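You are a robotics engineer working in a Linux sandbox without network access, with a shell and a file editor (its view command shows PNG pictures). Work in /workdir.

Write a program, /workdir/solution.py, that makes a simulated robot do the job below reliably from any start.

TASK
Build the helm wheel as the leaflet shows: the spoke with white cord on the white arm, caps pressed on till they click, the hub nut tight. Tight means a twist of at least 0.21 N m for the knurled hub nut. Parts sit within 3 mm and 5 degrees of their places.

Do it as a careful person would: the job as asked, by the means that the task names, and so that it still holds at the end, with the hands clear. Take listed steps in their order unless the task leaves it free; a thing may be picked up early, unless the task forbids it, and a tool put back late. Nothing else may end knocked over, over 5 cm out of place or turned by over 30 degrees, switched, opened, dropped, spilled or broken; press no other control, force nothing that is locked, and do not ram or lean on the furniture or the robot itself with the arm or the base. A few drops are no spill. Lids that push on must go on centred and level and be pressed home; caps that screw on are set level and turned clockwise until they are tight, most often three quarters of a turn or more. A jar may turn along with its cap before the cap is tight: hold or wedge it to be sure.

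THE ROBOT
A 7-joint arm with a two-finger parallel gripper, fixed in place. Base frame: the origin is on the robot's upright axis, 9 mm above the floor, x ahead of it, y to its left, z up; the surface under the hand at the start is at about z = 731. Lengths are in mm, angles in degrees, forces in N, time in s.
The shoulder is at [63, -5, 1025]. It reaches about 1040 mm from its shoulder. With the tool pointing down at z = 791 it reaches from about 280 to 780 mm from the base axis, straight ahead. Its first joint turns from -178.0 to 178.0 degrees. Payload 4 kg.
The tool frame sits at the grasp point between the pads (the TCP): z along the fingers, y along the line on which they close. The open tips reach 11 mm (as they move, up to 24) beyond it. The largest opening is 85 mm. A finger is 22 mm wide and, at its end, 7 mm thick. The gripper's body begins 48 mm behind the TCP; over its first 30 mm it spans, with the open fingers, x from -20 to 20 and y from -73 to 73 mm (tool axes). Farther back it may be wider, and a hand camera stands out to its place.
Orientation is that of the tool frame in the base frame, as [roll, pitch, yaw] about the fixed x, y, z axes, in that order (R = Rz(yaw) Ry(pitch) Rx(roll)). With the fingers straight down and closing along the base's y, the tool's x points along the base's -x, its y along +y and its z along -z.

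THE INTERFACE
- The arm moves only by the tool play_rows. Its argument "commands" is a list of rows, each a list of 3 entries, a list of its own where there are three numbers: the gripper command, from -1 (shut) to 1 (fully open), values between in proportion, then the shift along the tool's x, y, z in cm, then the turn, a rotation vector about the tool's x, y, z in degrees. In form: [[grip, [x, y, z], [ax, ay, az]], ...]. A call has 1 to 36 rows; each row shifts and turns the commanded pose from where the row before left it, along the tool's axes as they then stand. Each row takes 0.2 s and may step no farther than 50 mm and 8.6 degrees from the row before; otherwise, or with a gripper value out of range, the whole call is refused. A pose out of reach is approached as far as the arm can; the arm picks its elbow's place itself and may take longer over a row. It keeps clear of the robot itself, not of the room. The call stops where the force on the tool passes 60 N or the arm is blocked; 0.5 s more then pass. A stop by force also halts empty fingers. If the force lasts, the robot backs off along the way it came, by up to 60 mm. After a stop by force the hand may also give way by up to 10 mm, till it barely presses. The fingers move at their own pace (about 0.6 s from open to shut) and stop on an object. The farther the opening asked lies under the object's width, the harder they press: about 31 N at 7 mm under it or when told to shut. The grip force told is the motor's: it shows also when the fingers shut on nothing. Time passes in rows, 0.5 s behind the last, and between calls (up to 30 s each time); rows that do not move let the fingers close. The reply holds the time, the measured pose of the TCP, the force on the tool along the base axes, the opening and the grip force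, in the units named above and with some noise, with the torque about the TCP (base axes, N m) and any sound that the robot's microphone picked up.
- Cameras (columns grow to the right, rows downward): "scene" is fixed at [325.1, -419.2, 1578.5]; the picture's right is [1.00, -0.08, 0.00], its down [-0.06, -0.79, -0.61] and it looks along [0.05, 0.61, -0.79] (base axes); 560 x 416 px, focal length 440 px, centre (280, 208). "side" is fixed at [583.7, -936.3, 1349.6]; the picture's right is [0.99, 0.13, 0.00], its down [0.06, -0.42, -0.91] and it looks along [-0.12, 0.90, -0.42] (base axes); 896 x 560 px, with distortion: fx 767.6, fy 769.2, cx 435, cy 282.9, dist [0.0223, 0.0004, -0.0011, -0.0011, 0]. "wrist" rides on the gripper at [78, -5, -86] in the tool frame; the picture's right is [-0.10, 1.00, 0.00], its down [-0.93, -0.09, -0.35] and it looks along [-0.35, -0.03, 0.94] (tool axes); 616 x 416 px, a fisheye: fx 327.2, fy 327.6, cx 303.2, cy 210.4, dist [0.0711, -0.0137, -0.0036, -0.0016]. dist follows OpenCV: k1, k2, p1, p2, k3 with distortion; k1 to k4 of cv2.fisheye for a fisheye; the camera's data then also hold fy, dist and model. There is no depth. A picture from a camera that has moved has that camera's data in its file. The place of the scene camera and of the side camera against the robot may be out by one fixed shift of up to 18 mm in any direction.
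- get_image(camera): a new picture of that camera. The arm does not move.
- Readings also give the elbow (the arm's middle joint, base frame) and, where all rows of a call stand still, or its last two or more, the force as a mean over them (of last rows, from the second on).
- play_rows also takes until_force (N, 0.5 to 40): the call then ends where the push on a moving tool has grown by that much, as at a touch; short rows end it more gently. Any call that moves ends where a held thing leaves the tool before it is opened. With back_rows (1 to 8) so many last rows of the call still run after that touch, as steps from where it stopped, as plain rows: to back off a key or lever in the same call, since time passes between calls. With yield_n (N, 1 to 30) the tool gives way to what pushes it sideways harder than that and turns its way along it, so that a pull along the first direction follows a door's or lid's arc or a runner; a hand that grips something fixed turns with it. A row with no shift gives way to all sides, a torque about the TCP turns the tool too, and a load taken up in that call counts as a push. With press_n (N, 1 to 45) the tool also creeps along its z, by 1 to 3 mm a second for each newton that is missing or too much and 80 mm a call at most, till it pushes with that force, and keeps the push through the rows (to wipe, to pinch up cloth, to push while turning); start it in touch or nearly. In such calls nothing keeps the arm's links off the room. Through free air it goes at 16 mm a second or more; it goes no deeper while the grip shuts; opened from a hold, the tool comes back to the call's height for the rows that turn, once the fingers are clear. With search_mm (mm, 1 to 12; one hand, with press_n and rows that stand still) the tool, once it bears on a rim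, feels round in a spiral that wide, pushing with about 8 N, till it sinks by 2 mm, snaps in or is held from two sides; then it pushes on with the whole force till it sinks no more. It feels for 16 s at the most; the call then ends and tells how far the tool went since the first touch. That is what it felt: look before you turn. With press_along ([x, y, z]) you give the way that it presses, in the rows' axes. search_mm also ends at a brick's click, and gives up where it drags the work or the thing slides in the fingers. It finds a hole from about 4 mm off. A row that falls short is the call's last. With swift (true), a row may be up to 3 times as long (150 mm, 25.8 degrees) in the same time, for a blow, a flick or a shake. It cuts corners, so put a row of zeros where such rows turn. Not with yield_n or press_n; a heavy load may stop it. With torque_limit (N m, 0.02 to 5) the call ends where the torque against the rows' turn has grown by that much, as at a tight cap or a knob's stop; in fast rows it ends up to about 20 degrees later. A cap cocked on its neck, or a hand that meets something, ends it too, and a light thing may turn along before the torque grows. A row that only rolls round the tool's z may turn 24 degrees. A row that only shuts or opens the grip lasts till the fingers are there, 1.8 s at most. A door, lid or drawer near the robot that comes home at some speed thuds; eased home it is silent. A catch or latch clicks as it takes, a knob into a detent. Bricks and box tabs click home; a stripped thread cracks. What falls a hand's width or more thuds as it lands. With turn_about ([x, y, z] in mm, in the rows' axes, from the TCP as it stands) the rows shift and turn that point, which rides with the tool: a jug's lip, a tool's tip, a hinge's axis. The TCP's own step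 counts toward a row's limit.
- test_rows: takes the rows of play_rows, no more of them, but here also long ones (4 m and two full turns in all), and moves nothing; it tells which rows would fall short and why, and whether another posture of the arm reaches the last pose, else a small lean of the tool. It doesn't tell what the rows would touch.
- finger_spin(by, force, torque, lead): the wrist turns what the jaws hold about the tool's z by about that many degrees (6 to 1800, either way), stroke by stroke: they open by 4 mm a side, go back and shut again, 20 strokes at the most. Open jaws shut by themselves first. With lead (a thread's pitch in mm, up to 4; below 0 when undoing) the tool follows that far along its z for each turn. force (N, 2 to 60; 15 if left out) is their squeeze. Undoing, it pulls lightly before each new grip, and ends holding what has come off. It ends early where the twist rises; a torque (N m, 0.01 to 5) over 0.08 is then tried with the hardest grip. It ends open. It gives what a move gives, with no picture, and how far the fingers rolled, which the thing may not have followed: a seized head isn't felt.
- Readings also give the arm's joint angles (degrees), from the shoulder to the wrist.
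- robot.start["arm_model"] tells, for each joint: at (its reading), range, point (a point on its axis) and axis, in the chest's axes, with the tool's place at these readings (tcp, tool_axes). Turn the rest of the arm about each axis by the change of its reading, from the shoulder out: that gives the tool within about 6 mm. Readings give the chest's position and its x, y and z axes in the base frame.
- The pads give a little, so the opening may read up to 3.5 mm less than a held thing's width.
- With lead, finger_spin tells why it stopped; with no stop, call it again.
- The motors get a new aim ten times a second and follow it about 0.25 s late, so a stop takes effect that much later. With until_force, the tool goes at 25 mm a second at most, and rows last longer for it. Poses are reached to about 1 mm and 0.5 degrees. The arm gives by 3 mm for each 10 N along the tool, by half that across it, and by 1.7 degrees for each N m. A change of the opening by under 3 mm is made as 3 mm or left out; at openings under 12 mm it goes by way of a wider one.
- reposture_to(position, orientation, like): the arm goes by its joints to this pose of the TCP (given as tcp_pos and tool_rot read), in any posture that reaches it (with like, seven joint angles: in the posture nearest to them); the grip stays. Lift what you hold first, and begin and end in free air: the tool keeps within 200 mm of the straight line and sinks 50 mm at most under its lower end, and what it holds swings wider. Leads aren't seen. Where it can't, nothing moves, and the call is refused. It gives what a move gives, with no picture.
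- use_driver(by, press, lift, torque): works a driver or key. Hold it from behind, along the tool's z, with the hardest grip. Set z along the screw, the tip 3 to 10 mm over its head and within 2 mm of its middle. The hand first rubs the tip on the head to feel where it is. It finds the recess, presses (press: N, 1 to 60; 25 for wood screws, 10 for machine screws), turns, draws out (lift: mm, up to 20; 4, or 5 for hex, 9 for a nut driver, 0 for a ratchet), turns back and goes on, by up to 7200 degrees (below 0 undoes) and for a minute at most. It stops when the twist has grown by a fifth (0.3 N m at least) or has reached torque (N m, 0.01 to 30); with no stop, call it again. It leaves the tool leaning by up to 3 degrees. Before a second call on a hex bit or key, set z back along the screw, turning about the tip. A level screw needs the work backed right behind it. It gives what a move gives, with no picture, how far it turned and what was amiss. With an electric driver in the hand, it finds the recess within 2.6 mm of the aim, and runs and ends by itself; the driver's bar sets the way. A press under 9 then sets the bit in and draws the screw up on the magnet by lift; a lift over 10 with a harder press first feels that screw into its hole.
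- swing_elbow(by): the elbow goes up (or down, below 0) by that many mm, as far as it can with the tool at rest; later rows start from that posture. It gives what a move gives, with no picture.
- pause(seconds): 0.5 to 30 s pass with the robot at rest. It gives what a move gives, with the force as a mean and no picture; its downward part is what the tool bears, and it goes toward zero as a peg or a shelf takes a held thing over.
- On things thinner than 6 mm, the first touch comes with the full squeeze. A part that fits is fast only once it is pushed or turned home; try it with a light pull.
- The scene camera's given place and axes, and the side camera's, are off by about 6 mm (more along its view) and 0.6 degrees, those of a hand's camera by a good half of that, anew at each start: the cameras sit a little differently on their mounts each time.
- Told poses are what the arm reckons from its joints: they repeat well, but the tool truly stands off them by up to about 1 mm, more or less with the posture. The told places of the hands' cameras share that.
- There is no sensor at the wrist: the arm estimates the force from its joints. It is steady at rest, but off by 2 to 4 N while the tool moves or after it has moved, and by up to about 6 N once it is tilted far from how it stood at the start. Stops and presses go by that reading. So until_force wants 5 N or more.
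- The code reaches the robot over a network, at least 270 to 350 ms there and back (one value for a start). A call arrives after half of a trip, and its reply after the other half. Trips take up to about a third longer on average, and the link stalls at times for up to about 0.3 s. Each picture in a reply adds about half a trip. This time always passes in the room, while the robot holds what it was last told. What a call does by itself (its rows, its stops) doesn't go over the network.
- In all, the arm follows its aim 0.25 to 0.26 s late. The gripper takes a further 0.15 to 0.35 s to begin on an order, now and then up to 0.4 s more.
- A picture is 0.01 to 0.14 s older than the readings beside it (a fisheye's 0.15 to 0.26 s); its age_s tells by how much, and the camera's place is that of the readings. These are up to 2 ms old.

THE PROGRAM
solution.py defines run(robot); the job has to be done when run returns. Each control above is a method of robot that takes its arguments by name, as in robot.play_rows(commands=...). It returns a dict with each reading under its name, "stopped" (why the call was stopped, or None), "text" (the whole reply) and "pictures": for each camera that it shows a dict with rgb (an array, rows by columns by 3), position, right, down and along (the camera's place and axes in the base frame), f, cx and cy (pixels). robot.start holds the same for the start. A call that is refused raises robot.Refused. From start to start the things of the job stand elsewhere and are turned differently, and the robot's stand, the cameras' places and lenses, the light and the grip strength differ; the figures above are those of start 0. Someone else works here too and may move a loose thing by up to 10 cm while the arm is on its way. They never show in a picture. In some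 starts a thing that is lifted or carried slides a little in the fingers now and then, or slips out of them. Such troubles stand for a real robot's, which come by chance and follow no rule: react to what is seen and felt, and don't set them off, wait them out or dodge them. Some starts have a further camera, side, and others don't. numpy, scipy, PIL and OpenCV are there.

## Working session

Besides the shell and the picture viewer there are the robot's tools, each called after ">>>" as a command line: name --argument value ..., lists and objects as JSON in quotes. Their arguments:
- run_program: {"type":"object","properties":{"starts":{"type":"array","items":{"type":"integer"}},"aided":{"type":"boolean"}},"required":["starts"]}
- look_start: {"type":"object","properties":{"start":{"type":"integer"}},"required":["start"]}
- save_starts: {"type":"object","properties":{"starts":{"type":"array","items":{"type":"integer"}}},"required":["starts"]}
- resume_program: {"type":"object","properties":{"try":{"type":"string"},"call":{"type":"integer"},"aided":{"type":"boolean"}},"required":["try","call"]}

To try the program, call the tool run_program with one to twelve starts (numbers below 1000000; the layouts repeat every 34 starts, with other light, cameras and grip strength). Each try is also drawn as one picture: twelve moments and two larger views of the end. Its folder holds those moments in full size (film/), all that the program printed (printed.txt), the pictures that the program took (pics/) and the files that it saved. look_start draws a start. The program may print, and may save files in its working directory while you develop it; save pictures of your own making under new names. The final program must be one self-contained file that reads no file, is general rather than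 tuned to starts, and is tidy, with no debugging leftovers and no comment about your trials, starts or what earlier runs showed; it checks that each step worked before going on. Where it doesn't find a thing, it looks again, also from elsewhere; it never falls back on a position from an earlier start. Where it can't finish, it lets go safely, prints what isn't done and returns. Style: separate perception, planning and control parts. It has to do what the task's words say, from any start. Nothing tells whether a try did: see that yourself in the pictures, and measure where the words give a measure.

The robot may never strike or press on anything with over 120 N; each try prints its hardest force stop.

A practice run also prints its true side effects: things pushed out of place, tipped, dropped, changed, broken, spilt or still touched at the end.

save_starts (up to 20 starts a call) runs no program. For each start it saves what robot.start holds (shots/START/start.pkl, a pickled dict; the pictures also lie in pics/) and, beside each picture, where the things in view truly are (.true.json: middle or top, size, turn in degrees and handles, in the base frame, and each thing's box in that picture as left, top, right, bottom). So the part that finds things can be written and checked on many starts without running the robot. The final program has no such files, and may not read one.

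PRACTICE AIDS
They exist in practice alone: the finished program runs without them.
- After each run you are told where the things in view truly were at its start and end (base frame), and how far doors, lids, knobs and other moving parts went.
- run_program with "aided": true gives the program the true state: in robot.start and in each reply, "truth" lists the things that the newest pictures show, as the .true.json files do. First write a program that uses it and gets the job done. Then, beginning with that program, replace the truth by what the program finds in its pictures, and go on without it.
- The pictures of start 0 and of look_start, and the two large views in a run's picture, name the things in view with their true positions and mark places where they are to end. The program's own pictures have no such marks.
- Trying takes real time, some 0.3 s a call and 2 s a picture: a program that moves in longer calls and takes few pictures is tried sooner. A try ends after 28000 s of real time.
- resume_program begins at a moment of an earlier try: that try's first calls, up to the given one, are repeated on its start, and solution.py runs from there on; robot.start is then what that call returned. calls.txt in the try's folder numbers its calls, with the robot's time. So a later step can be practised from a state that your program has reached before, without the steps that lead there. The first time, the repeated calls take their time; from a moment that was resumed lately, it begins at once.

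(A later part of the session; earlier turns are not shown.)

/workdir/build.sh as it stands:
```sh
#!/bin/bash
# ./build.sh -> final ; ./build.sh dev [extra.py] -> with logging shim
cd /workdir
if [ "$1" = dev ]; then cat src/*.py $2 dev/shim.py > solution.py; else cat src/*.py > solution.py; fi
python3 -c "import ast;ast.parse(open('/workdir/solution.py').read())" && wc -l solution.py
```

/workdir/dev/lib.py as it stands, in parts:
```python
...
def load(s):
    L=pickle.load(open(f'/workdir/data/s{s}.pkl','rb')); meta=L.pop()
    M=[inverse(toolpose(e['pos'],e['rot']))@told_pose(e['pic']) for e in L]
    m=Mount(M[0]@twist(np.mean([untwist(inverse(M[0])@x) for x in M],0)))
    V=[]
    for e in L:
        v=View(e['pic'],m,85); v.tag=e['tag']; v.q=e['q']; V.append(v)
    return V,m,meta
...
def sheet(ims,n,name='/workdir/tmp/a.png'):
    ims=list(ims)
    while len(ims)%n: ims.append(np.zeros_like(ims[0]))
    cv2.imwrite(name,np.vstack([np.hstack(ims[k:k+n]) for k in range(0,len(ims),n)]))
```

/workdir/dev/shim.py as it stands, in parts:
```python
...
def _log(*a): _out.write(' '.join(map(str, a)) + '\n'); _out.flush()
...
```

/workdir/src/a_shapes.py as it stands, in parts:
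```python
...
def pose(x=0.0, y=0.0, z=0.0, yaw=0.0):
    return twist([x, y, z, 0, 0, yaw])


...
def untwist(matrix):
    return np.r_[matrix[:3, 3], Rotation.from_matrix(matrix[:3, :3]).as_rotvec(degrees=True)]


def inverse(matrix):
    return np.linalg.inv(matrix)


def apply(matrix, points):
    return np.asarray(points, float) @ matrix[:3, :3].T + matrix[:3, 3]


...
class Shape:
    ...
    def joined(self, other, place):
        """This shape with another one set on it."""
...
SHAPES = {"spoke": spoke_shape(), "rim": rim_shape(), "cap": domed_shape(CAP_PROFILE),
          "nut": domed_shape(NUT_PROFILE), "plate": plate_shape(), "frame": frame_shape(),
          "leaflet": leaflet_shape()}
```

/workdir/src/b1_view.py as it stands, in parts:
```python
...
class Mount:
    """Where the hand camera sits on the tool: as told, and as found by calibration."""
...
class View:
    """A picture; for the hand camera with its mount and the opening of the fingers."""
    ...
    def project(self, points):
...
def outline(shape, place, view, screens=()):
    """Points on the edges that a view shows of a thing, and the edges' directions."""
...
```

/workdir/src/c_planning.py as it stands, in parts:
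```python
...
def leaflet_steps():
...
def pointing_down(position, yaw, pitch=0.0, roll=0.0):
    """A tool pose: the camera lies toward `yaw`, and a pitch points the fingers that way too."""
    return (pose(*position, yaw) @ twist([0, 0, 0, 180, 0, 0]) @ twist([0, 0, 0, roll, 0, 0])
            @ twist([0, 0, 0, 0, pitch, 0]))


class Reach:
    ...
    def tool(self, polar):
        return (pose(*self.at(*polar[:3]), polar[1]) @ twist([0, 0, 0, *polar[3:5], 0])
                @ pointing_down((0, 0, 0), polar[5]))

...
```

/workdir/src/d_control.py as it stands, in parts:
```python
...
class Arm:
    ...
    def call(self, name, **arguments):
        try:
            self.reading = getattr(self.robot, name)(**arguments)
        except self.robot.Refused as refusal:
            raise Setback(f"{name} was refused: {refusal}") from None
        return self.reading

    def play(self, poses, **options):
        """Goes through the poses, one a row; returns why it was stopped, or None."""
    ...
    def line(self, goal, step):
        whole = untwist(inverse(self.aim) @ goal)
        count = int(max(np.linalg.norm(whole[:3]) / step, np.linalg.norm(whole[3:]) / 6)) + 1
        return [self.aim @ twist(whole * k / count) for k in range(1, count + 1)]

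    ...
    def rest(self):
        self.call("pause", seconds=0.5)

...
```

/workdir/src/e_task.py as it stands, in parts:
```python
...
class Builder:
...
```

```bash
cd /workdir && grep -v -e pause -e PIC runs/007_start9/out.txt | cut -c1-230 | head -60 | grep -v -e '^  File' -e '~~~' -e '^    '; echo; sed -n '/== fill king/,$p' runs/007_start0/out.txt | grep -v -e PIC | cut -c1-250 | head -45
```

```text
== build (0s)
== find_frame (0s)
#1 play_rows n=3 g=85 d=[0.0 0.0 -30.3] | t1.9 [466.8 118.2 1055.3] [180.0 0.0 -180.0] F[2.1 0.5 -1.6] M[-0.1 0.26 0.1] gap85.1 gf0.0 q[-19.0 23.7 -52.4 84.6 18.8 80.9 145.9] 
#2 play_rows n=36 g=85 d=[-26.4 -50.3 -8.9] | t9.9 [404.7 68.8 1055.0] [179.0 -14.4 15.6] F[1.6 -2.3 -1.7] M[0.5 0.03 0.11] gap85.1 gf0.1 q[-20.0 -3.4 -28.7 109.5 -2.7 59.0 7.7] 
#3 play_rows n=2 g=85 d=[-2.0 0.7 -0.5] | t11.2 [403.2 67.9 1055.2] [179.6 -15.0 11.5] F[2.2 -0.2 0.5] M[0.27 0.21 0.06] gap85.1 gf0.1 q[-20.2 -4.1 -28.8 110.2 -2.7 58.4 3.7] 
   fit frame pic 1 q 0.99 n 844 [ 0.22 -0.2  -3.11 -0.    0.   -0.13] 0.1s
== calibrate_on [384.88  70.91 731.89  -0.    -0.   177.87] (10s)
#6 play_rows n=9 g=85 d=[-39.4 -6.7 148.5] | t15.9 [385.2 70.8 901.7] [179.9 -0.1 12.3] F[1.4 -1.7 -2.5] M[0.37 0.08 0.19] gap85.1 gf0.1 q[-12.8 17.8 -31.0 118.8 12.7 46.4 -13.6] 
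   fit frame pic 2 q 0.97 n 922 [ 0.21  0.91  1.32 -0.09 -0.02 -0.04] 0.1s
   fit frame pic 2 q 0.97 n 922 [-0.  0.  0. -0.  0.  0.] 0.0s
#9 play_rows n=22 g=85 d=[-25.1 26.5 58.7] | t23.1 [393.6 30.8 843.4] [180.0 -0.1 102.2] F[2.0 0.6 -2.5] M[-0.2 0.3 0.19] gap85.1 gf0.1 q[-30.8 31.6 -49.0 122.6 36.5 41.4 59.5] 
   fit frame pic 3 q 0.97 n 719 [ 0.16  2.81  0.34 -0.27 -0.12  0.08] 0.1s
   fit frame pic 3 q 0.97 n 719 [ 0.  0.  0. -0.  0. -0.] 0.0s
#12 play_rows n=14 g=85 d=[23.3 35.1 -0.6] | t28.8 [405.6 72.4 843.2] [179.9 -0.1 162.3] F[0.8 -1.7 -2.3] M[0.3 -0.18 0.1] gap85.1 gf0.0 q[-31.1 41.4 -63.6 119.2 48.9 51.4 101.3] 
   fit frame pic 4 q 0.98 n 830 [ 0.15 -0.29 -0.37 -0.07 -0.23 -0.03] 0.1s
   fit frame pic 4 q 0.98 n 830 [-0. -0.  0.  0. -0. -0.] 0.0s
#15 play_rows n=36 g=85 d=[2.5 8.1 -8.0] | t38.8 [414.5 74.6 853.7] [-179.8 -22.2 12.3] F[1.7 -0.7 -1.8] M[0.06 -0.05 0.07] gap85.1 gf0.1 q[7.9 16.7 -3.9 139.7 23.9 1.6 -22.9] 
   fit frame pic 5 q 0.94 n 612 [ 0.45  0.15 -0.39  0.05 -0.29 -0.02] 0.1s
   fit frame pic 5 q 0.94 n 612 [-0.   -0.    0.    0.   -0.01  0.  ] 0.0s
#18 play_rows n=12 g=85 d=[-66.5 -31.7 -18.4] | t44.0 [340.4 88.6 862.6] [-159.9 -0.2 12.3] F[1.3 -1.0 -3.5] M[0.42 -0.03 0.06] gap85.1 gf0.1 q[-43.9 30.6 -55.0 128.1 8.1 35.0 -1.7] 
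   fit frame pic 6 q 0.97 n 694 [ 0.59  0.27  0.13  0.18 -0.02 -0.01] 0.1s
   fit frame pic 6 q 0.97 n 695 [-0.    0.01 -0.   -0.01 -0.   -0.01] 0.0s
#21 play_rows n=14 g=85 d=[-0.1 58.8 -2.0] | t49.7 [352.2 30.1 862.3] [159.9 -0.1 12.2] F[0.6 1.1 -1.1] M[-0.16 0.08 -0.17] gap85.1 gf0.1 q[4.4 22.0 -27.6 128.9 41.8 46.7 -51.9] 
   fit frame pic 7 q 0.99 n 610 [ 0.18 -0.08 -0.06  0.02 -0.09 -0.01] 0.1s
   fit frame pic 7 q 0.99 n 610 [-0. -0.  0. -0. -0. -0.] 0.0s
#24 play_rows n=30 g=85 d=[-17.6 -60.4 9.9] | t58.5 [379.2 96.3 842.4] [179.9 0.1 -87.8] F[0.9 -1.0 -0.1] M[0.1 -0.06 0.19] gap85.1 gf0.0 q[6.4 23.2 -12.9 123.7 8.9 34.0 -113.5] 
   fit frame pic 8 q 0.97 n 785 [ 0.3   0.01 -0.01  0.12 -0.12 -0.06] 0.1s
   fit frame pic 8 q 0.97 n 785 [-0.01  0.    0.   -0.   -0.01  0.  ] 0.0s
   mount [ 1.35 -1.8   0.06 -0.17  0.09 -0.1 ] frame [385.58  68.25 732.73  -0.    -0.   177.96]
== survey (46s)
#27 play_rows n=26 g=85 d=[48.9 -9.6 -205.8] | t66.7 [402.5 70.8 1052.7] [-179.8 -14.8 11.8] F[1.3 -0.6 -2.1] M[0.05 0.03 0.01] gap85.1 gf0.0 q[-18.2 -3.8 -27.0 110.5 -3.1 58.1 4.0] 
#30 play_rows n=26 g=85 d=[37.5 459.2 10.0] | t74.6 [270.3 -341.9 1052.5] [-179.9 -14.8 -58.0] F[1.9 0.5 -0.6] M[0.09 0.24 -0.07] gap85.1 gf0.0 q[-49.6 2.8 9.8 104.5 -1.1 58.0 1.7] 
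#33 play_rows n=11 g=85 d=[-4.6 -195.4 -1.2] | t79.6 [405.8 -202.5 1052.2] [179.9 -14.9 -30.2] F[1.4 -0.5 -2.2] M[-0.14 -0.01 0.06] gap85.1 gf0.1 q[-33.8 2.9 -3.4 104.4 0.2 57.7 0.1] 
#36 play_rows n=11 g=85 d=[-4.6 -195.4 -1.2] | t84.5 [458.4 -16.4 1052.0] [-179.9 -15.2 -2.3] F[0.5 -0.8 -0.6] M[0.1 -0.13 0.11] gap85.1 gf0.1 q[-18.1 3.0 -16.2 104.6 1.0 57.3 -0.7] 
#39 play_rows n=11 g=85 d=[-4.6 -195.4 -1.2] | t89.4 [418.2 171.8 1051.5] [-179.9 -15.0 25.9] F[1.3 -1.0 -2.8] M[0.2 -0.25 0.07] gap85.1 gf0.2 q[-9.0 4.1 -36.4 104.2 3.1 57.5 -2.5] 
#42 play_rows n=11 g=85 d=[-4.6 -195.4 -1.2] | t94.2 [294.0 320.5 1051.6] [179.7 -14.8 53.8] F[1.5 -0.7 -1.2] M[0.24 -0.03 0.17] gap85.1 gf0.0 q[8.7 5.4 -48.8 103.8 6.1 58.0 -5.6] 
#45 play_rows n=11 g=85 d=[-4.6 -195.4 -1.2] | t99.1 [115.1 393.5 1051.1] [179.9 -14.8 81.6] F[2.9 -2.1 -2.9] M[0.5 0.3 0.05] gap85.1 gf0.1 q[27.6 7.4 -60.1 103.6 9.1 58.2 -8.9] 
#48 play_rows n=14 g=85 d=[227.7 36.9 75.0] | t104.5 [194.4 622.6 1051.2] [179.9 -22.0 77.8] F[1.1 -2.2 -2.6] M[0.32 -0.04 -0.02] gap85.1 gf0.1 q[54.6 36.9 -45.6 68.0 33.2 64.1 -20.6] 
#51 play_rows n=14 g=85 d=[-3.4 245.7 -1.4] | t110.0 [417.8 525.4 1051.2] [-179.7 -22.0 55.7] F[1.6 -2.1 -3.0] M[0.39 0.05 0.0] gap85.1 gf0.1 q[33.3 35.9 -42.8 68.5 30.4 63.0 -19.0] 
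#54 play_rows n=14 g=85 d=[-3.4 245.7 -1.4] | t115.5 [590.0 351.0 1050.5] [-179.5 -22.0 33.8] F[2.6 -1.3 -2.3] M[0.32 0.11 0.24] gap85.1 gf0.0 q[12.8 34.8 -38.4 68.7 26.6 61.8 -16.3] 
#57 play_rows n=14 g=85 d=[-3.4 245.7 -1.4] | t121.0 [683.3 126.1 1049.1] [-179.7 -21.8 11.5] F[2.2 -1.6 -2.3] M[0.11 0.23 0.08] gap85.1 gf0.1 q[-6.3 33.8 -32.7 68.7 22.7 61.0 -14.3] 
#60 play_rows n=14 g=85 d=[-3.4 245.7 -1.4] | t126.4 [685.6 -118.0 1048.8] [-179.8 -21.7 -10.2] F[0.6 -0.3 0.0] M[0.02 0.23 -0.1] gap85.1 gf0.1 q[-25.9 33.0 -27.5 68.5 18.8 60.4 -11.3] 
#63 play_rows n=14 g=85 d=[-3.4 245.7 -1.4] | t131.9 [596.9 -345.2 1047.9] [-179.6 -21.6 -32.4] F[2.4 0.1 -1.2] M[0.08 0.3 -0.16] gap85.1 gf0.0 q[-45.1 32.4 -21.9 68.2 14.5 60.0 -8.7] 
== SETBACK in survey the arm fell short
== SETBACK in build the arm fell short
Traceback (most recent call last):

== fill king spoke (129s)
== pick grasp(spoke*@344,658/-134 s0.79 sq=0 cost=50 open=36 polar=[717.  67. 761.  -3.  -7. -21.]) (129s)
#69 play_rows n=36 g=36 d=[-87.4 -646.3 146.7] | t168.8 [559.9 468.7 895.8] [-178.9 -11.7 28.1] F[1.0 0.8 -0.5] M[0.01 0.12 0.03] gap36.4 gf0.1 q[25.5 59.0 -50.7 56.0 48.9 70.8 -39.5] 
#70 play_rows n=19 g=36 d=[-85.8 -276.2 83.2] | t173.4 [339.6 648.5 803.6] [-180.0 -8.0 45.1] F[0.5 0.8 1.0] M[-0.41 0.08 -0.05] gap36.4 gf0.1 q[53.3 69.7 -48.3 47.3 51.6 71.3 -44.0] 
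#71 pause  | t174.8 [339.4 648.5 803.6] [-179.9 -8.0 45.1] F[0.5 0.8 1.0] mean force: [0.51 0.77 1.01] M[-0.41 0.08 -0.04] gap36.4 gf0.0 q[53.3 69.7 -48.3 47.3 51.6 71.3 -44.0] 
   fit spoke pic 23 q 0.85 n 190 [ 0.37 -0.24 -0.    0.   -0.    0.23] 0.0s
#73 play_rows n=1 g=36 d=[-0.4 -0.2 14.9] | t176.3 [340.4 650.7 789.2] [-179.9 -8.0 45.6] F[0.5 0.4 0.9] M[-0.2 0.0 0.04] gap36.4 gf0.1 q[53.4 70.9 -47.9 47.1 51.8 70.1 -43.5] 
#74 play_rows until_force=8.0 n=7 g=36 d=[0.0 0.0 30.0] | t178.6 [342.7 652.9 758.1] [-179.9 -8.0 45.6] F[0.1 0.9 0.2] M[-0.33 0.21 -0.05] gap36.4 gf0.0 q[53.3 73.9 -48.4 46.8 54.1 68.2 -44.1] 
#75 play_rows n=1 g=0 d=[0.0 -0.0 0.0] | t180.2 [343.2 652.9 759.0] [-179.9 -8.0 45.6] F[-0.4 1.3 0.5] mean force: [-0.18 1.07 0.42] M[-0.32 -0.07 0.06] gap20.0 gf31.0 q[53.3 73.8 -48.5 46.9 54.1 68.2 -44.1] 
#76 play_rows n=3 g=0 d=[4.9 0.0 -34.7] | t181.7 [343.5 652.8 793.7] [-179.9 -7.9 45.6] F[0.0 1.3 -1.0] M[-0.25 0.0 -0.11] gap20.0 gf30.7 q[53.5 71.2 -48.8 45.6 52.4 71.3 -42.8] 
== set_down spoke*@344,658/-134 s0.79 king spoke (155s)
#77 play_rows n=5 g=0 d=[-47.4 5.7 -4.9] | t184.9 [317.6 612.5 792.5] [-179.3 -7.8 59.3] F[0.4 1.0 -0.9] M[-0.21 0.14 0.01] gap20.0 gf30.9 q[47.2 66.5 -51.3 62.5 53.6 64.3 -36.6] 
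#78 play_rows n=2 g=0 d=[-3.2 0.0 22.8] | t186.2 [317.6 612.7 769.4] [-179.4 -7.8 59.3] F[0.7 1.1 0.2] M[-0.38 0.11 0.04] gap20.0 gf30.4 q[47.2 68.6 -51.1 63.2 55.5 62.5 -37.8] 
#79 play_rows until_force=8.0 n=3 g=0 d=[-1.7 0.0 11.9] | t187.6 [318.0 612.4 758.8] [-179.5 -7.8 59.3] F[0.2 -0.5 3.0] M[-0.23 0.06 0.16] gap20.0 gf30.7 q[47.4 69.3 -50.5 63.4 55.8 61.5 -38.1] 
== let_go (164s)
#80 play_rows n=1 g=28 d=[-0.0 0.0 0.0] | t189.0 [317.6 612.4 757.2] [-179.5 -7.8 59.3] F[-0.3 0.8 0.4] mean force: [0.16 0.22 1.82] M[-0.2 -0.02 -0.08] gap28.4 gf0.0 q[47.4 69.4 -50.4 63.5 55.9 61.3 -38.2] 
#81 play_rows n=4 g=28 d=[-0.0 0.0 -45.0] | t190.7 [314.9 607.2 802.0] [-179.5 -7.9 59.3] F[-0.2 1.3 0.2] M[-0.35 0.07 -0.36] gap28.4 gf0.2 q[46.8 65.2 -51.5 64.0 53.3 64.4 -37.2] 
== pick grasp(spoke*@318,622/-120 s0.79 sq=1 cost=1 open=36 polar=[674.  67. 759.  -0.   0.  -7.]) (167s)
#82 play_rows n=3 g=36 d=[10.6 -3.1 0.2] | t192.1 [317.4 618.1 802.0] [-179.6 0.1 59.5] F[0.0 1.3 0.6] M[-0.57 -0.18 0.07] gap36.4 gf0.0 q[52.1 70.9 -51.8 45.9 48.8 78.8 -27.6] 
#83 pause  | t193.4 [317.8 617.9 802.3] [-179.6 0.0 59.5] F[-0.1 1.3 0.7] mean force: [-0.04 1.21 0.7] M[-0.57 -0.19 0.06] gap36.4 gf0.0 q[52.1 70.9 -51.8 46.0 48.8 78.8 -27.7] 
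   fit spoke pic 24 q 0.77 n 190 [ 3.54  4.89 -0.   -0.   -0.   -0.54] 0.0s
#85 play_rows n=2 g=36 d=[-3.5 4.9 15.0] | t195.2 [319.6 612.0 786.7] [-179.7 0.1 59.1] F[-0.4 -0.1 0.5] M[-0.13 -0.05 0.03] gap36.4 gf0.0 q[51.2 71.4 -51.2 48.2 49.0 76.7 -28.7] 
#86 play_rows until_force=8.0 n=6 g=36 d=[-0.0 -0.0 30.0] | t197.3 [319.5 611.8 757.4] [-179.7 0.1 59.1] F[0.2 0.6 1.2] M[-0.44 -0.05 0.21] gap36.4 gf0.1 q[50.8 73.8 -51.6 49.4 51.1 74.2 -29.8] 
#87 play_rows n=1 g=0 d=[0.0 -0.0 0.0] | t198.8 [319.6 612.8 757.7] [-179.7 0.1 59.1] F[-0.7 0.5 1.5] mean force: [-0.35 0.65 1.51] M[-0.21 -0.25 -0.03] gap20.0 gf30.4 q[51.0 73.9 -51.6 49.0 51.0 74.4 -29.7] 
#88 play_rows n=3 g=0 d=[-0.0 -0.0 -35.0] | t200.2 [320.1 612.1 792.9] [-179.6 0.1 59.1] F[0.2 0.5 -1.2] M[-0.21 0.03 -0.16] gap20.0 gf30.5 q[51.1 71.1 -52.0 48.0 49.4 77.4 -28.7] 
== seat king spoke (176s)
#89 play_rows n=35 g=0 d=[-271.4 77.3 -2.5] | t208.1 [442.4 304.8 795.0] [-179.5 0.0 138.8] F[-0.8 0.5 0.4] M[-0.32 -0.1 -0.07] gap20.0 gf30.5 q[3.1 64.6 -69.1 94.5 64.3 69.6 50.8] 
#90 pause  | t209.4 [442.7 304.8 795.4] [-179.5 0.0 138.8] F[-0.8 0.5 0.4] mean force: [-0.78 0.53 0.37] M[-0.33 -0.1 -0.08] gap20.0 gf30.9 q[3.1 64.6 -69.2 94.5 64.2 69.7 50.8] 
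   fit spoke pic 25 q 0.56 n 116 [-2.32  0.73  3.3  -0.08  0.53  0.32] 0.0s
   fit frame pic 25 q 0.94 n 442 [ 0.35 -0.21 -0.5  -0.19  0.12  0.14] 0.0s
#92 play_rows n=1 g=0 d=[-0.7 5.1 6.5] | t211.0 [446.3 309.0 788.4] [-179.8 0.5 139.3] F[-0.2 -1.1 0.7] M[0.0 -0.04 -0.07] gap20.0 gf31.1 q[3.9 65.2 -68.4 94.0 65.2 69.2 50.9] 
#93 pause  | t212.3 [446.4 308.8 788.6] [-179.9 0.5 139.3] F[-0.2 -1.2 0.4] mean force: [-0.14 -1.17 0.51] M[-0.01 -0.04 -0.07] gap20.0 gf30.6 q[3.8 65.2 -68.4 94.1 65.2 69.1 50.9] 
   fit spoke pic 26 q 0.89 n 108 [ 2.9   0.83 -2.39 -0.   -2.63 -0.2 ] 0.0s
   fit frame pic 26 q 0.93 n 437 [ 0.53 -0.28 -0.71 -0.19  0.08  0.17] 0.0s
#95 play_rows n=1 g=0 d=[1.3 -0.7 -2.4] | t213.9 [445.6 309.0 791.5] [-179.3 -2.1 139.3] F[-0.1 0.9 -0.4] M[-0.29 -0.11 -0.12] gap20.0 gf30.7 q[2.5 66.0 -69.6 92.9 63.3 69.6 53.4] 
#96 play_rows until_force=8.0 n=12 g=0 d=[-1.1 0.2 34.0] | t217.4 [444.8 309.0 761.9] [-179.3 -2.0 139.3] F[-0.6 1.0 1.4] M[-0.24 0.0 0.2] gap20.0 gf30.6 q[3.1 68.6 -67.7 93.8 66.3 67.2 51.8] stopped in row 12: the force on the tool changed by as muc
#97 pause  | t218.8 [444.9 309.1 761.9] [-179.3 -2.0 139.3] F[0.1 0.8 0.8] mean force: [-0.18 0.78 0.97] M[-0.23 0.02 0.2] gap20.0 gf30.7 q[3.1 68.6 -67.7 93.8 66.3 67.2 51.8] 
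#98 pause  | t220.1 [444.9 309.1 761.9] [-179.3 -2.0 139.3] F[0.2 0.8 0.9] mean force: [0.14 0.72 0.87] M[-0.24 0.0 0.2] gap20.0 gf31.1 q[3.1 68.6 -67.7 93.8 66.3 67.2 51.8] 
== let_go (209s)
#100 play_rows n=1 g=28 d=[0.0 0.0 0.0] | t222.4 [445.1 308.8 762.0] [-179.6 -2.2 139.3] F[0.6 0.7 0.5] mean force: [0.12 0.93 0.74] M[-0.16 0.08 0.01] gap27.5 gf0.1 q[2.8 68.6 -67.8 94.0 66.4 66.8 51.8] 
#101 play_rows n=4 g=28 d=[0.0 0.0 -45.0] | t224.0 [447.3 307.6 806.9] [-179.6 -2.2 139.3] F[-1.1 1.4 -0.9] M[-0.43 -0.27 -0.07] gap28.4 gf0.1 q[1.9 64.5 -70.5 92.5 61.8 70.3 54.4] 
#102 pause  | t225.3 [447.1 307.7 806.4] [-179.6 -2.2 139.3] F[-1.1 1.4 -0.8] mean force: [-1.18 1.41 -0.83] M[-0.44 -0.26 -0.08] gap28.4 gf0.0 q[1.9 64.6 -70.4 92.5 61.8 70.4 54.4] 
   fit wheel pic 28 q 0.90 n 670 [ 0.36 -0.38 -0.71 -0.31  0.03  0.05] 0.0s
== fill spoke 1 (216s)
== pick grasp(spoke@148,655/-68 s0.79 sq=1 cost=2 open=36 polar=[661.  82. 759.  -0.   0.  29.]) (216s)
```

View /workdir/runs/007_start0/film.png

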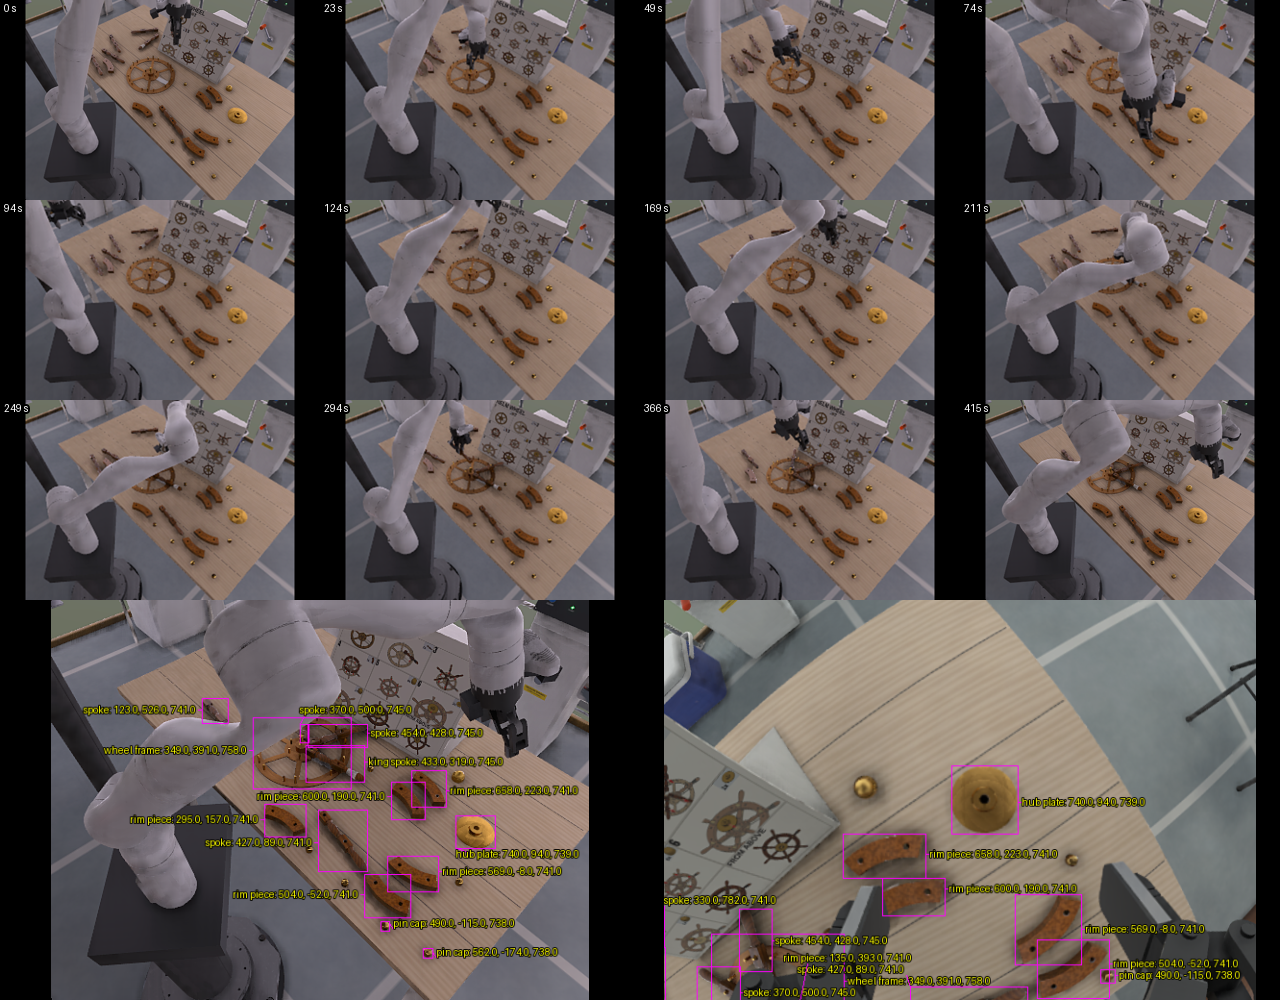

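```bash
cd /workdir && cat > dev/x1.py <<'E'

def run(robot):
    b=Builder(robot); a=b.arm
    A=pointing_down((450,250,900),40); B=pointing_down((480,-100,860),-30)
    a.play(a.line(A,30)); a.rest(); a.aim=a.tool
    for mode in ('none','pause'):
        for k in range(10):
            a.play(a.line(B if k%2==0 else A,30))
            if mode=='pause': a.rest()
            _log('ERR',mode,untwist(a.tool@inverse(a.aim))[3:],(a.tool-a.aim)[:3,3])
    a.call('swing_elbow',by=200); _log('ELB',a.reading['elbow'],a.reading['text'])
    a.play(a.line(pointing_down((450,250,800),170),30)); _log('ELB',a.reading['elbow'])
    a.call('swing_elbow',by=200); _log('ELB',a.reading['elbow'],a.reading['text'])
    a.rest(); a.aim=a.tool
    for k in range(8):
        a.play([a.aim]); _log('ERR zero',untwist(a.tool@inverse(a.aim))[3:],(a.tool-a.aim)[:3,3])
    for k in range(10):
        a.play([pose(.3)@a.aim]); a.rest(); _log('ERR small',untwist(a.tool@inverse(a.aim))[3:],(a.tool-a.aim)[:3,3])
E
./build.sh dev dev/x1.py; sed -n '/== fill spoke 3/,$p' runs/007_start0/out.txt | cut -c1-330 | head -16; ls runs/007_start0/pics | sed -n '1,4p;$p'
```

```text
1359 solution.py
== fill spoke 3 (324s)
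== pick grasp(spoke@148,543/-43 s0.79 sq=0 cost=42 open=36 polar=[550.  81. 759.  -0.   0.  57.]) (324s)
#151 play_rows n=36 g=36 d=[-121.4 10.0 1.8] | t322.9 [202.4 541.7 807.1] [-180.0 0.3 78.1] F[0.0 1.1 0.1] M[-0.12 0.06 0.08] gap36.4 gf0.0 q[52.6 56.9 -45.5 78.3 42.2 62.6 -26.4] 
#152 play_rows n=13 g=36 d=[12.6 -52.0 0.8] | t326.4 [147.3 540.4 806.6] [-179.8 -0.1 137.9] F[-0.2 0.3 0.8] M[0.11 0.09 -0.11] gap36.4 gf0.1 q[52.6 61.0 -57.8 81.4 53.2 67.1 20.2] 
#153 pause  | t327.7 [147.4 540.4 806.7] [-179.8 -0.1 137.9] F[-0.3 0.3 0.8] mean force: [-0.27 0.31 0.87] M[0.12 0.07 -0.11] gap36.4 gf0.1 q[52.6 61.0 -57.8 81.4 53.1 67.1 20.1] 
#154 PIC 39
   fit spoke pic 39 q 0.88 n 190 [ 1.05  0.61 -0.   -0.   -0.    0.38] 0.0s
#155 play_rows n=2 g=36 d=[-1.0 0.6 15.0] | t329.5 [148.1 539.4 791.2] [-179.7 -0.1 138.4] F[0.0 0.5 1.3] M[0.03 -0.13 -0.05] gap36.4 gf0.1 q[52.7 62.1 -56.9 82.2 54.1 65.5 20.0] 
#156 play_rows until_force=8.0 n=6 g=36 d=[-0.0 -0.0 30.0] | t331.5 [148.0 539.9 761.5] [-179.8 -0.1 138.4] F[0.1 0.9 1.5] M[-0.21 0.2 -0.08] gap36.4 gf0.0 q[53.4 64.3 -54.8 82.9 55.9 62.4 18.9] 
#157 play_rows n=1 g=0 d=[-0.0 -0.0 0.0] | t333.2 [148.1 539.9 761.8] [-179.8 -0.1 138.3] F[0.0 0.8 1.4] mean force: [0.07 0.76 1.29] M[-0.19 0.16 -0.06] gap20.0 gf30.7 q[53.4 64.3 -54.8 83.0 55.9 62.4 18.9] 
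#158 play_rows n=3 g=0 d=[-0.0 0.0 -35.0] | t334.8 [148.5 540.1 796.7] [-179.8 -0.2 138.3] F[-0.1 1.1 0.7] M[-0.22 -0.13 -0.06] gap0.0 gf21.6 q[52.5 61.8 -57.4 82.0 54.0 66.1 20.1] stopped in row 3: the held thing left the tool; the commanded pose is now the measured one | STOP stopped in row 3: the held thing left the tool; the
#159 pause  | t336.2 [148.5 540.1 796.7] [-179.8 -0.1 138.4] F[-0.2 1.0 0.8] mean force: [-0.1 1.05 0.7] M[-0.2 -0.14 -0.06] gap0.0 gf22.0 q[52.6 61.8 -57.4 81.9 54.0 66.1 20.1] 
== SETBACK in pick stopped in row 3: the held thing left the tool; the commanded pose is now the measured one
PRINT spoke 3: stopped in row 3: the held thing left the tool; the commanded pose is now the measured one
#160 pause  | t337.5 [148.5 540.1 796.7] [-179.8 -0.1 138.3] F[-0.1 1.1 0.7] mean force: [-0.1 1.03 0.71] M[-0.22 -0.11 -0.06] gap0.0 gf22.4 q[52.6 61.8 -57.4 81.9 54.0 66.1 20.2] 
#161 PIC 40
000_scene.json
000_scene.png
000_side.json
000_side.png
235_wrist.png
```

>>> run_program --starts '[9]' --aided true

```text
start 9: the program ran to its end; ended at 128 s after 64 calls; force stops 0; side effects: none; picture: runs/008_start9/film.png
truly, at the start (base frame, mm): wheel frame middle [386.0, 69.0, 759.0], turned 178.0 degrees; king spoke middle [729.0, 349.0, 742.0], turned -50.0 degrees; spoke middle [708.0, -364.0, 742.0], turned -100.0 degrees; spoke middle [375.0, 347.0, 742.0], turned -95.0 degrees; spoke middle [449.0, 400.0, 742.0], turned 89.0 degrees; spoke middle [334.0, 353.0, 742.0], turned 86.0 degrees; spoke middle [633.0, 155.0, 742.0], turned 81.0 degrees; rim piece middle [330.0, -531.0, 742.0], turned -156.0 degrees; rim piece middle [358.0, -292.0, 742.0], turned -88.0 degrees; rim piece middle [479.0, -342.0, 742.0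], turned 174.0 degrees; rim piece middle [317.0, -189.0, 742.0], turned 10.0 degrees; rim piece middle [518.0, -229.0, 742.0], turned 90.0 degrees; rim piece middle [515.0, 326.0, 742.0], turned 101.0 degrees; hub plate middle [514.0, -547.0, 740.0], turned 174.0 degrees; pin cap middle [298.0, -296.0, 739.0], turned -172.0 degrees; pin cap middle [545.0, -298.0, 739.0], turned -91.0 degrees
truly, at the end (base frame, mm): wheel frame middle [386.0, 69.0, 759.0], turned 178.0 degrees; king spoke middle [729.0, 349.0, 742.0], turned -50.0 degrees; spoke middle [708.0, -364.0, 742.0], turned -100.0 degrees; spoke middle [375.0, 347.0, 742.0], turned -95.0 degrees; spoke middle [449.0, 400.0, 742.0], turned 89.0 degrees; spoke middle [334.0, 353.0, 742.0], turned 86.0 degrees; spoke middle [633.0, 155.0, 742.0], turned 81.0 degrees; rim piece middle [330.0, -531.0, 742.0], turned -156.0 degrees; rim piece middle [358.0, -292.0, 742.0], turned -88.0 degrees; rim piece middle [479.0, -342.0, 742.0], turned 174.0 degrees; rim piece middle [317.0, -189.0, 742.0], turned 10.0 degrees; rim piece middle [518.0, -229.0, 742.0], turned 90.0 degrees; rim piece middle [515.0, 326.0, 742.0], turned 101.0 degrees; hub plate middle [514.0, -547.0, 740.0], turned 174.0 degrees; pin cap middle [298.0, -296.0, 739.0], turned -172.0 degrees; pin cap middle [545.0, -298.0, 739.0], turned -91.0 degrees
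```

```bash
cd /workdir && grep -e ERR -e ELB -e swing runs/008_start9/out.txt | cut -c1-300
```

```text
ERR none [0.41 0.11 0.1 ] [-0.2  0.4 -0.5]
ERR none [-0.14  0.01  0.  ] [ 0.9  0.8 -1.1]
ERR none [ 0.14  0.04 -0.  ] [ 0.3 -0.2 -1. ]
ERR none [ 0.01  0.14 -0.1 ] [ 0.9  0.6 -1.3]
ERR none [ 0.41  0.11 -0.  ] [ 0.5  0.3 -0.9]
ERR none [-0.08 -0.06 -0.2 ] [ 0.5  0.8 -1. ]
ERR none [ 0.36  0.02 -0.  ] [ 0.2  0.5 -0.9]
ERR none [-0.35  0.1   0.3 ] [ 0.3  0.5 -0.9]
ERR none [ 0.26 -0.15 -0.1 ] [-0.2 -0.1 -0.6]
ERR none [-0.19  0.23  0.  ] [ 0.5  1.3 -1.2]
ERR pause [0.19 0.12 0.2 ] [-0.2  0.5 -0.5]
ERR pause [ 0.06 -0.08 -0.1 ] [ 0.4  0.1 -0.8]
ERR pause [0.1  0.17 0.1 ] [ 0.   0.3 -0.7]
ERR pause [-0.08 -0.06 -0.1 ] [ 0.1  0.4 -0.8]
ERR pause [0.15 0.26 0.1 ] [ 0.1  0.7 -0.9]
ERR pause [-0.06  0.08 -0.3 ] [ 0.5  0.2 -0.8]
ERR pause [ 0.14  0.04 -0.  ] [ 0.   0.5 -0.7]
ERR pause [ 0.06 -0.08 -0.1 ] [ 0.8  0.3 -1.3]
ERR pause [ 0.27  0.07 -0.2 ] [ 0.4  0.8 -1.2]
ERR pause [ 0.01  0.14 -0.1 ] [ 0.9  0.4 -0.6]
#33 swing_elbow by=200 | t86.5 [450.9 250.4 899.3] [-179.9 0.1 39.9] F[1.2 -0.2 -2.4] M[0.06 -0.17 0.09] gap85.1 gf0.2 q[23.0 30.7 -14.2 95.2 8.7 55.2 -0.4] out of reach approached as far as the arm can: row 1 
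ELB [259.0, 77.9, 1387.2] time_s: 86.5
ELB [366.0, 26.3, 1311.9]
#35 swing_elbow by=200 | t93.9 [449.9 250.6 800.0] [-179.9 0.0 169.9] F[1.0 0.0 -1.3] M[0.15 -0.04 0.03] gap85.1 gf0.1 q[23.0 40.1 -14.6 101.3 14.5 40.5 124.5] out of reach approached as far as the arm can: row 1 
ELB [311.1, 100.2, 1348.0] time_s: 93.9
ERR zero [ 0. -0.  0.] [0.  0.  0.1]
ERR zero [ 0. -0.  0.] [0. 0. 0.]
ERR zero [ 0. -0.  0.] [0.  0.  0.1]
ERR zero [ 0. -0.  0.] [0.  0.  0.1]
ERR zero [ 0. -0.  0.] [0.  0.  0.1]
ERR zero [ 0. -0.  0.] [0.  0.  0.1]
ERR zero [ 0. -0.  0.] [0.  0.  0.1]
ERR zero [ 0. -0.  0.] [0.  0.  0.1]
ERR small [ 0. -0.  0.] [ 0.7 -0.4 -0.1]
ERR small [ 0. -0.  0.] [ 0.4 -0.4  0. ]
ERR small [ 0. -0.  0.] [0.8 0.4 0.3]
ERR small [ 0. -0.  0.] [0.5 0.4 0.3]
ERR small [ 0. -0.  0.] [0.8 0.  0.2]
ERR small [ 0. -0.  0.] [0.5 0.  0.2]
ERR small [ 0. -0.  0.] [0.2 0.  0.2]
ERR small [ 0. -0.  0.] [0.4 0.4 0.4]
ERR small [ 0. -0.  0.] [0.1 0.4 0.4]
ERR small [ 0. -0.  0.] [0.8 0.6 0.6]
```

```bash
cd /workdir && sed -n '1,3p;54p' runs/007_start9/calls.txt | cut -c1-600; ls runs/007_start0/pics | head -12 | tr '\n' ' '; cat runs/007_start0/pics/235_wrist.json; ls runs/007_start0/pics/*.png | wc -l; grep -c PIC runs/007_start0/out.txt;  grep -e play_rows runs/007_start22/out.txt | cut -c1-120
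```

```text
1 1.9 s play_rows
2 9.9 s play_rows
3 11.2 s play_rows
54 115.5 s play_rows
000_scene.json 000_scene.png 000_side.json 000_side.png 000_wrist.json 000_wrist.png 006_wrist.json 006_wrist.png 010_wrist.json 010_wrist.png 014_wrist.json 014_wrist.png {"position": [635.3, 353.1, 1156.8], "right": [0.4356, -0.8995, -0.0344], "down": [-0.9002, -0.4352, -0.0182], "along": [0.0014, 0.0389, -0.9992], "f": 327.2, "cx": 303.2, "cy": 210.4, "fy": 327.6, "dist": [0.0711, -0.0137, -0.0036, -0.0016], "model": "fisheye", "age_s": 0.213}55
52
#1 play_rows n=3 g=85 d=[0.1 -0.1 -33.3] | t2.0 [504.2 172.1 1055.7] [-179.9 -0.1 -180.0] F[-0.7 -0.8 0.9] M[0.0 -0.04 0
#2 play_rows n=36 g=85 d=[-74.7 -32.2 -6.1] | t10.0 [483.2 64.8 1054.8] [177.7 -14.7 17.1] F[-0.7 -0.3 0.7] M[-0.05 0.13
#3 play_rows n=3 g=85 d=[-3.2 4.8 -0.7] | t11.5 [481.1 58.6 1055.0] [-180.0 -16.1 8.2] F[1.2 1.2 0.9] M[-0.22 0.33 0.23]
#6 play_rows n=9 g=85 d=[14.2 0.5 147.7] | t16.1 [517.6 63.1 910.6] [180.0 0.2 7.9] F[-0.5 -1.0 0.8] M[0.0 -0.06 0.16] g
#9 play_rows n=21 g=85 d=[-23.2 25.7 57.1] | t23.1 [523.3 25.3 852.2] [-180.0 0.1 97.8] F[-0.4 1.1 2.3] M[-0.34 -0.03 0.
#12 play_rows n=14 g=85 d=[23.0 39.7 -0.8] | t28.5 [543.2 68.5 854.1] [-180.0 -0.1 158.0] F[1.1 -0.8 1.1] M[0.18 0.05 0.
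#15 play_rows n=36 g=85 d=[2.5 8.2 -7.9] | t38.4 [552.9 70.2 864.9] [179.9 -21.9 7.9] F[1.8 0.8 1.2] M[-0.09 0.37 0.15] 
#18 play_rows n=11 g=85 d=[-66.6 -31.6 -18.0] | t43.3 [479.3 90.1 872.3] [-160.1 0.1 7.6] F[-0.2 1.2 1.7] M[-0.24 -0.14 
#21 play_rows n=13 g=85 d=[-0.1 58.8 -2.1] | t48.6 [487.6 30.7 872.6] [160.1 0.1 7.5] F[0.3 0.8 1.3] M[0.01 0.19 0.11] g
#24 play_rows n=29 g=85 d=[-17.3 -61.1 9.1] | t57.2 [518.7 95.7 853.5] [-180.0 0.1 -92.3] F[0.2 -0.4 1.9] M[-0.13 -0.03 
#27 play_rows n=26 g=85 d=[14.7 35.2 -214.2] | t65.3 [473.7 58.4 1063.6] [180.0 -15.6 7.9] F[1.3 -1.2 1.3] M[0.3 0.22 0.
#30 play_rows n=27 g=85 d=[-27.9 498.6 -7.6] | t73.4 [246.2 -352.3 1062.6] [-179.8 -14.8 -61.9] F[0.1 -0.7 1.3] M[0.21 -
#33 play_rows n=11 g=85 d=[-4.6 -195.4 -1.2] | t78.1 [390.6 -223.0 1062.2] [179.8 -14.8 -34.0] F[0.3 -1.8 -1.2] M[0.19 -
#36 play_rows n=11 g=85 d=[-4.6 -195.4 -1.2] | t82.9 [457.0 -41.2 1061.9] [-179.9 -14.8 -6.0] F[0.9 -0.8 2.0] M[0.09 0.1
#39 play_rows n=11 g=85 d=[-4.6 -195.4 -1.2] | t87.7 [429.7 150.0 1061.9] [179.7 -15.0 21.9] F[0.1 -0.8 1.1] M[0.22 -0.0
#42 play_rows n=11 g=85 d=[-4.6 -195.4 -1.2] | t92.4 [316.6 306.7 1061.3] [179.9 -14.9 49.6] F[0.7 -0.4 -0.4] M[0.14 0.1
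#45 play_rows n=11 g=85 d=[-4.6 -195.4 -1.2] | t97.2 [143.9 392.2 1061.1] [180.0 -14.7 77.5] F[1.9 -0.1 1.1] M[0.0 0.12 
#48 play_rows n=14 g=85 d=[227.7 36.9 75.0] | t102.5 [238.0 615.4 1060.8] [180.0 -21.9 73.5] F[0.3 -0.6 1.9] M[-0.12 0.1
#51 play_rows n=14 g=85 d=[-3.4 245.7 -1.4] | t107.9 [455.2 502.1 1060.0] [-179.7 -21.8 51.6] F[0.1 0.3 2.0] M[-0.1 0.0 
#54 play_rows n=14 g=85 d=[-3.4 245.7 -1.4] | t113.2 [613.5 316.9 1059.0] [-179.8 -21.9 29.4] F[0.6 0.1 0.7] M[-0.02 0.0
#57 play_rows n=14 g=85 d=[-3.4 245.7 -1.4] | t118.6 [691.3 85.0 1059.2] [-180.0 -21.7 7.8] F[0.7 -0.6 1.5] M[0.01 0.06 
#60 play_rows n=14 g=85 d=[-3.4 245.7 -1.4] | t124.0 [676.7 -158.1 1058.3] [-179.9 -21.8 -14.5] F[1.0 -0.7 0.7] M[0.16 0
```

```bash
cd /workdir && cat >> dev/lib.py <<'E'
import json
class Run:
    def __init__(s,name):
        s.dir=sorted(glob.glob(f'/workdir/runs/*{name}'))[-1]; s.rec=pickle.load(open(s.dir+'/rec.pkl','rb'))
        s.files=[None]+sorted((f for f in glob.glob(s.dir+'/pics/*.png') if '/000_' not in f[-16:]),key=lambda f:int(f.split('/')[-1].split('_')[0]))
        s.fits=[r for r in s.rec if r['tag']=='fit']; s.benches=[r for r in s.rec if r['tag']=='bench']
        s.mount=Mount(s.fits[-1]['told']); s.mount.true=s.fits[-1]['true']
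        s.gaps={n:g for r in s.fits for n,g in zip(r['pics'],r['gaps'])}
        s.gaps.update({r['pic']:r['gap'] for r in s.rec if r['tag']=='view'})
        s.truth={r['pic']:r['truth'] for r in s.rec if r['tag']=='truth'}
    def view(s,n):
        p=json.load(open(s.files[n][:-3]+'json')); p['rgb']=cv2.imread(s.files[n])[...,::-1].copy()
        v=View(p,s.mount,s.gaps.get(n,85)); v.n=n; return v
    def shape(s,name,filled):
        if name!='wheel': return SHAPES[name]
        sh=SHAPES['frame']
        for sl,f in zip(leaflet_steps(),filled):
            if f: sh=sh.joined(SHAPES[sl.kind],sl.seat)
        return sh
    def show(s,n,zoom=1.5,fits=True):
        v=s.view(n); im=cv2.resize(v.rgb[...,::-1],None,fx=zoom,fy=zoom,interpolation=cv2.INTER_CUBIC)
        last={}
        for r in s.fits:
            if n in r['pics'] and fits: last[r['shape']]=r
        for k,r in last.items():
            p,_=outline(s.shape(k,r['filled']),r['place'],v,[(s.shape(a,r['filled']),b) for a,b in r['screens']])
            for x,y in (v.project(apply(r['place'],p))+.5)*zoom-.5: cv2.circle(im,(int(round(x)),int(round(y))),1 if zoom>1.9 else 0,(0,255,0) if k in('frame','wheel') else (255,255,0),-1)
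        cv2.putText(im,'%d '%n+' '.join('%s %.2f'%(k,r['q']) for k,r in last.items()),(5,18),0,.6,(0,0,255),2); return im
E
cat > dev/show.py <<'E'
exec(open('/workdir/dev/lib.py').read())
# show.py RUN zoom cols pic...   (negative pic = no overlay)
R=Run(sys.argv[1]); sheet([R.show(abs(int(n)),float(sys.argv[2]),int(n)>0) for n in sys.argv[4:]],int(sys.argv[3]))
E
python3 dev/show.py 007_start0 1.5 2 25 26 27 -40; grep -e 'fit spoke' -e 'fit wheel' -e '== s' runs/007_start0/out.txt | tail -32
```

```text
== survey (46s)
   fit spoke pic 23 q 0.85 n 190 [ 0.37 -0.24 -0.    0.   -0.    0.23] 0.0s
== set_down spoke*@344,658/-134 s0.79 king spoke (155s)
   fit spoke pic 24 q 0.77 n 190 [ 3.54  4.89 -0.   -0.   -0.   -0.54] 0.0s
== seat king spoke (176s)
   fit spoke pic 25 q 0.56 n 116 [-2.32  0.73  3.3  -0.08  0.53  0.32] 0.0s
   fit spoke pic 26 q 0.89 n 108 [ 2.9   0.83 -2.39 -0.   -2.63 -0.2 ] 0.0s
   fit wheel pic 28 q 0.90 n 670 [ 0.36 -0.38 -0.71 -0.31  0.03  0.05] 0.0s
   fit spoke pic 29 q 0.85 n 189 [ 0.46  0.5  -0.    0.   -0.    0.53] 0.0s
== seat spoke 1 (228s)
   fit spoke pic 30 q 0.89 n 118 [ 0.3  -0.29  1.02  0.07 -1.99 -0.1 ] 0.0s
   fit wheel pic 30 q 0.89 n 636 [ 0.04  0.25 -0.07 -0.42 -0.09  0.08] 0.1s
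   fit spoke pic 31 q 0.92 n 123 [-0.02 -0.02 -0.07  0.06  0.12 -0.  ] 0.0s
   fit wheel pic 31 q 0.86 n 664 [-0.13  0.22 -0.34 -0.34 -0.1   0.1 ] 0.0s
   fit wheel pic 33 q 0.85 n 907 [ 0.37  0.17  0.06 -0.36  0.18 -0.01] 0.1s
   fit spoke pic 34 q 0.88 n 188 [ 1.48  0.29 -0.    0.   -0.    0.04] 0.0s
== seat spoke 2 (279s)
   fit spoke pic 35 q 0.72 n 114 [ 3.04 -0.76 -3.68  0.11 -4.26  0.53] 0.0s
   fit wheel pic 35 q 0.92 n 634 [-0.22 -0.11  0.48 -0.19 -0.31 -0.28] 0.0s
   fit spoke pic 36 q 0.85 n 136 [-2.58 -0.58  1.25  0.08  3.77 -0.03] 0.0s
   fit wheel pic 36 q 0.93 n 665 [-0.37  0.11  0.54 -0.16 -0.2  -0.24] 0.0s
   fit wheel pic 38 q 0.91 n 853 [ 0.16  0.23  0.68 -0.33 -0.17 -0.33] 0.1s
   fit spoke pic 39 q 0.88 n 190 [ 1.05  0.61 -0.   -0.   -0.    0.38] 0.0s
== survey (344s)
```

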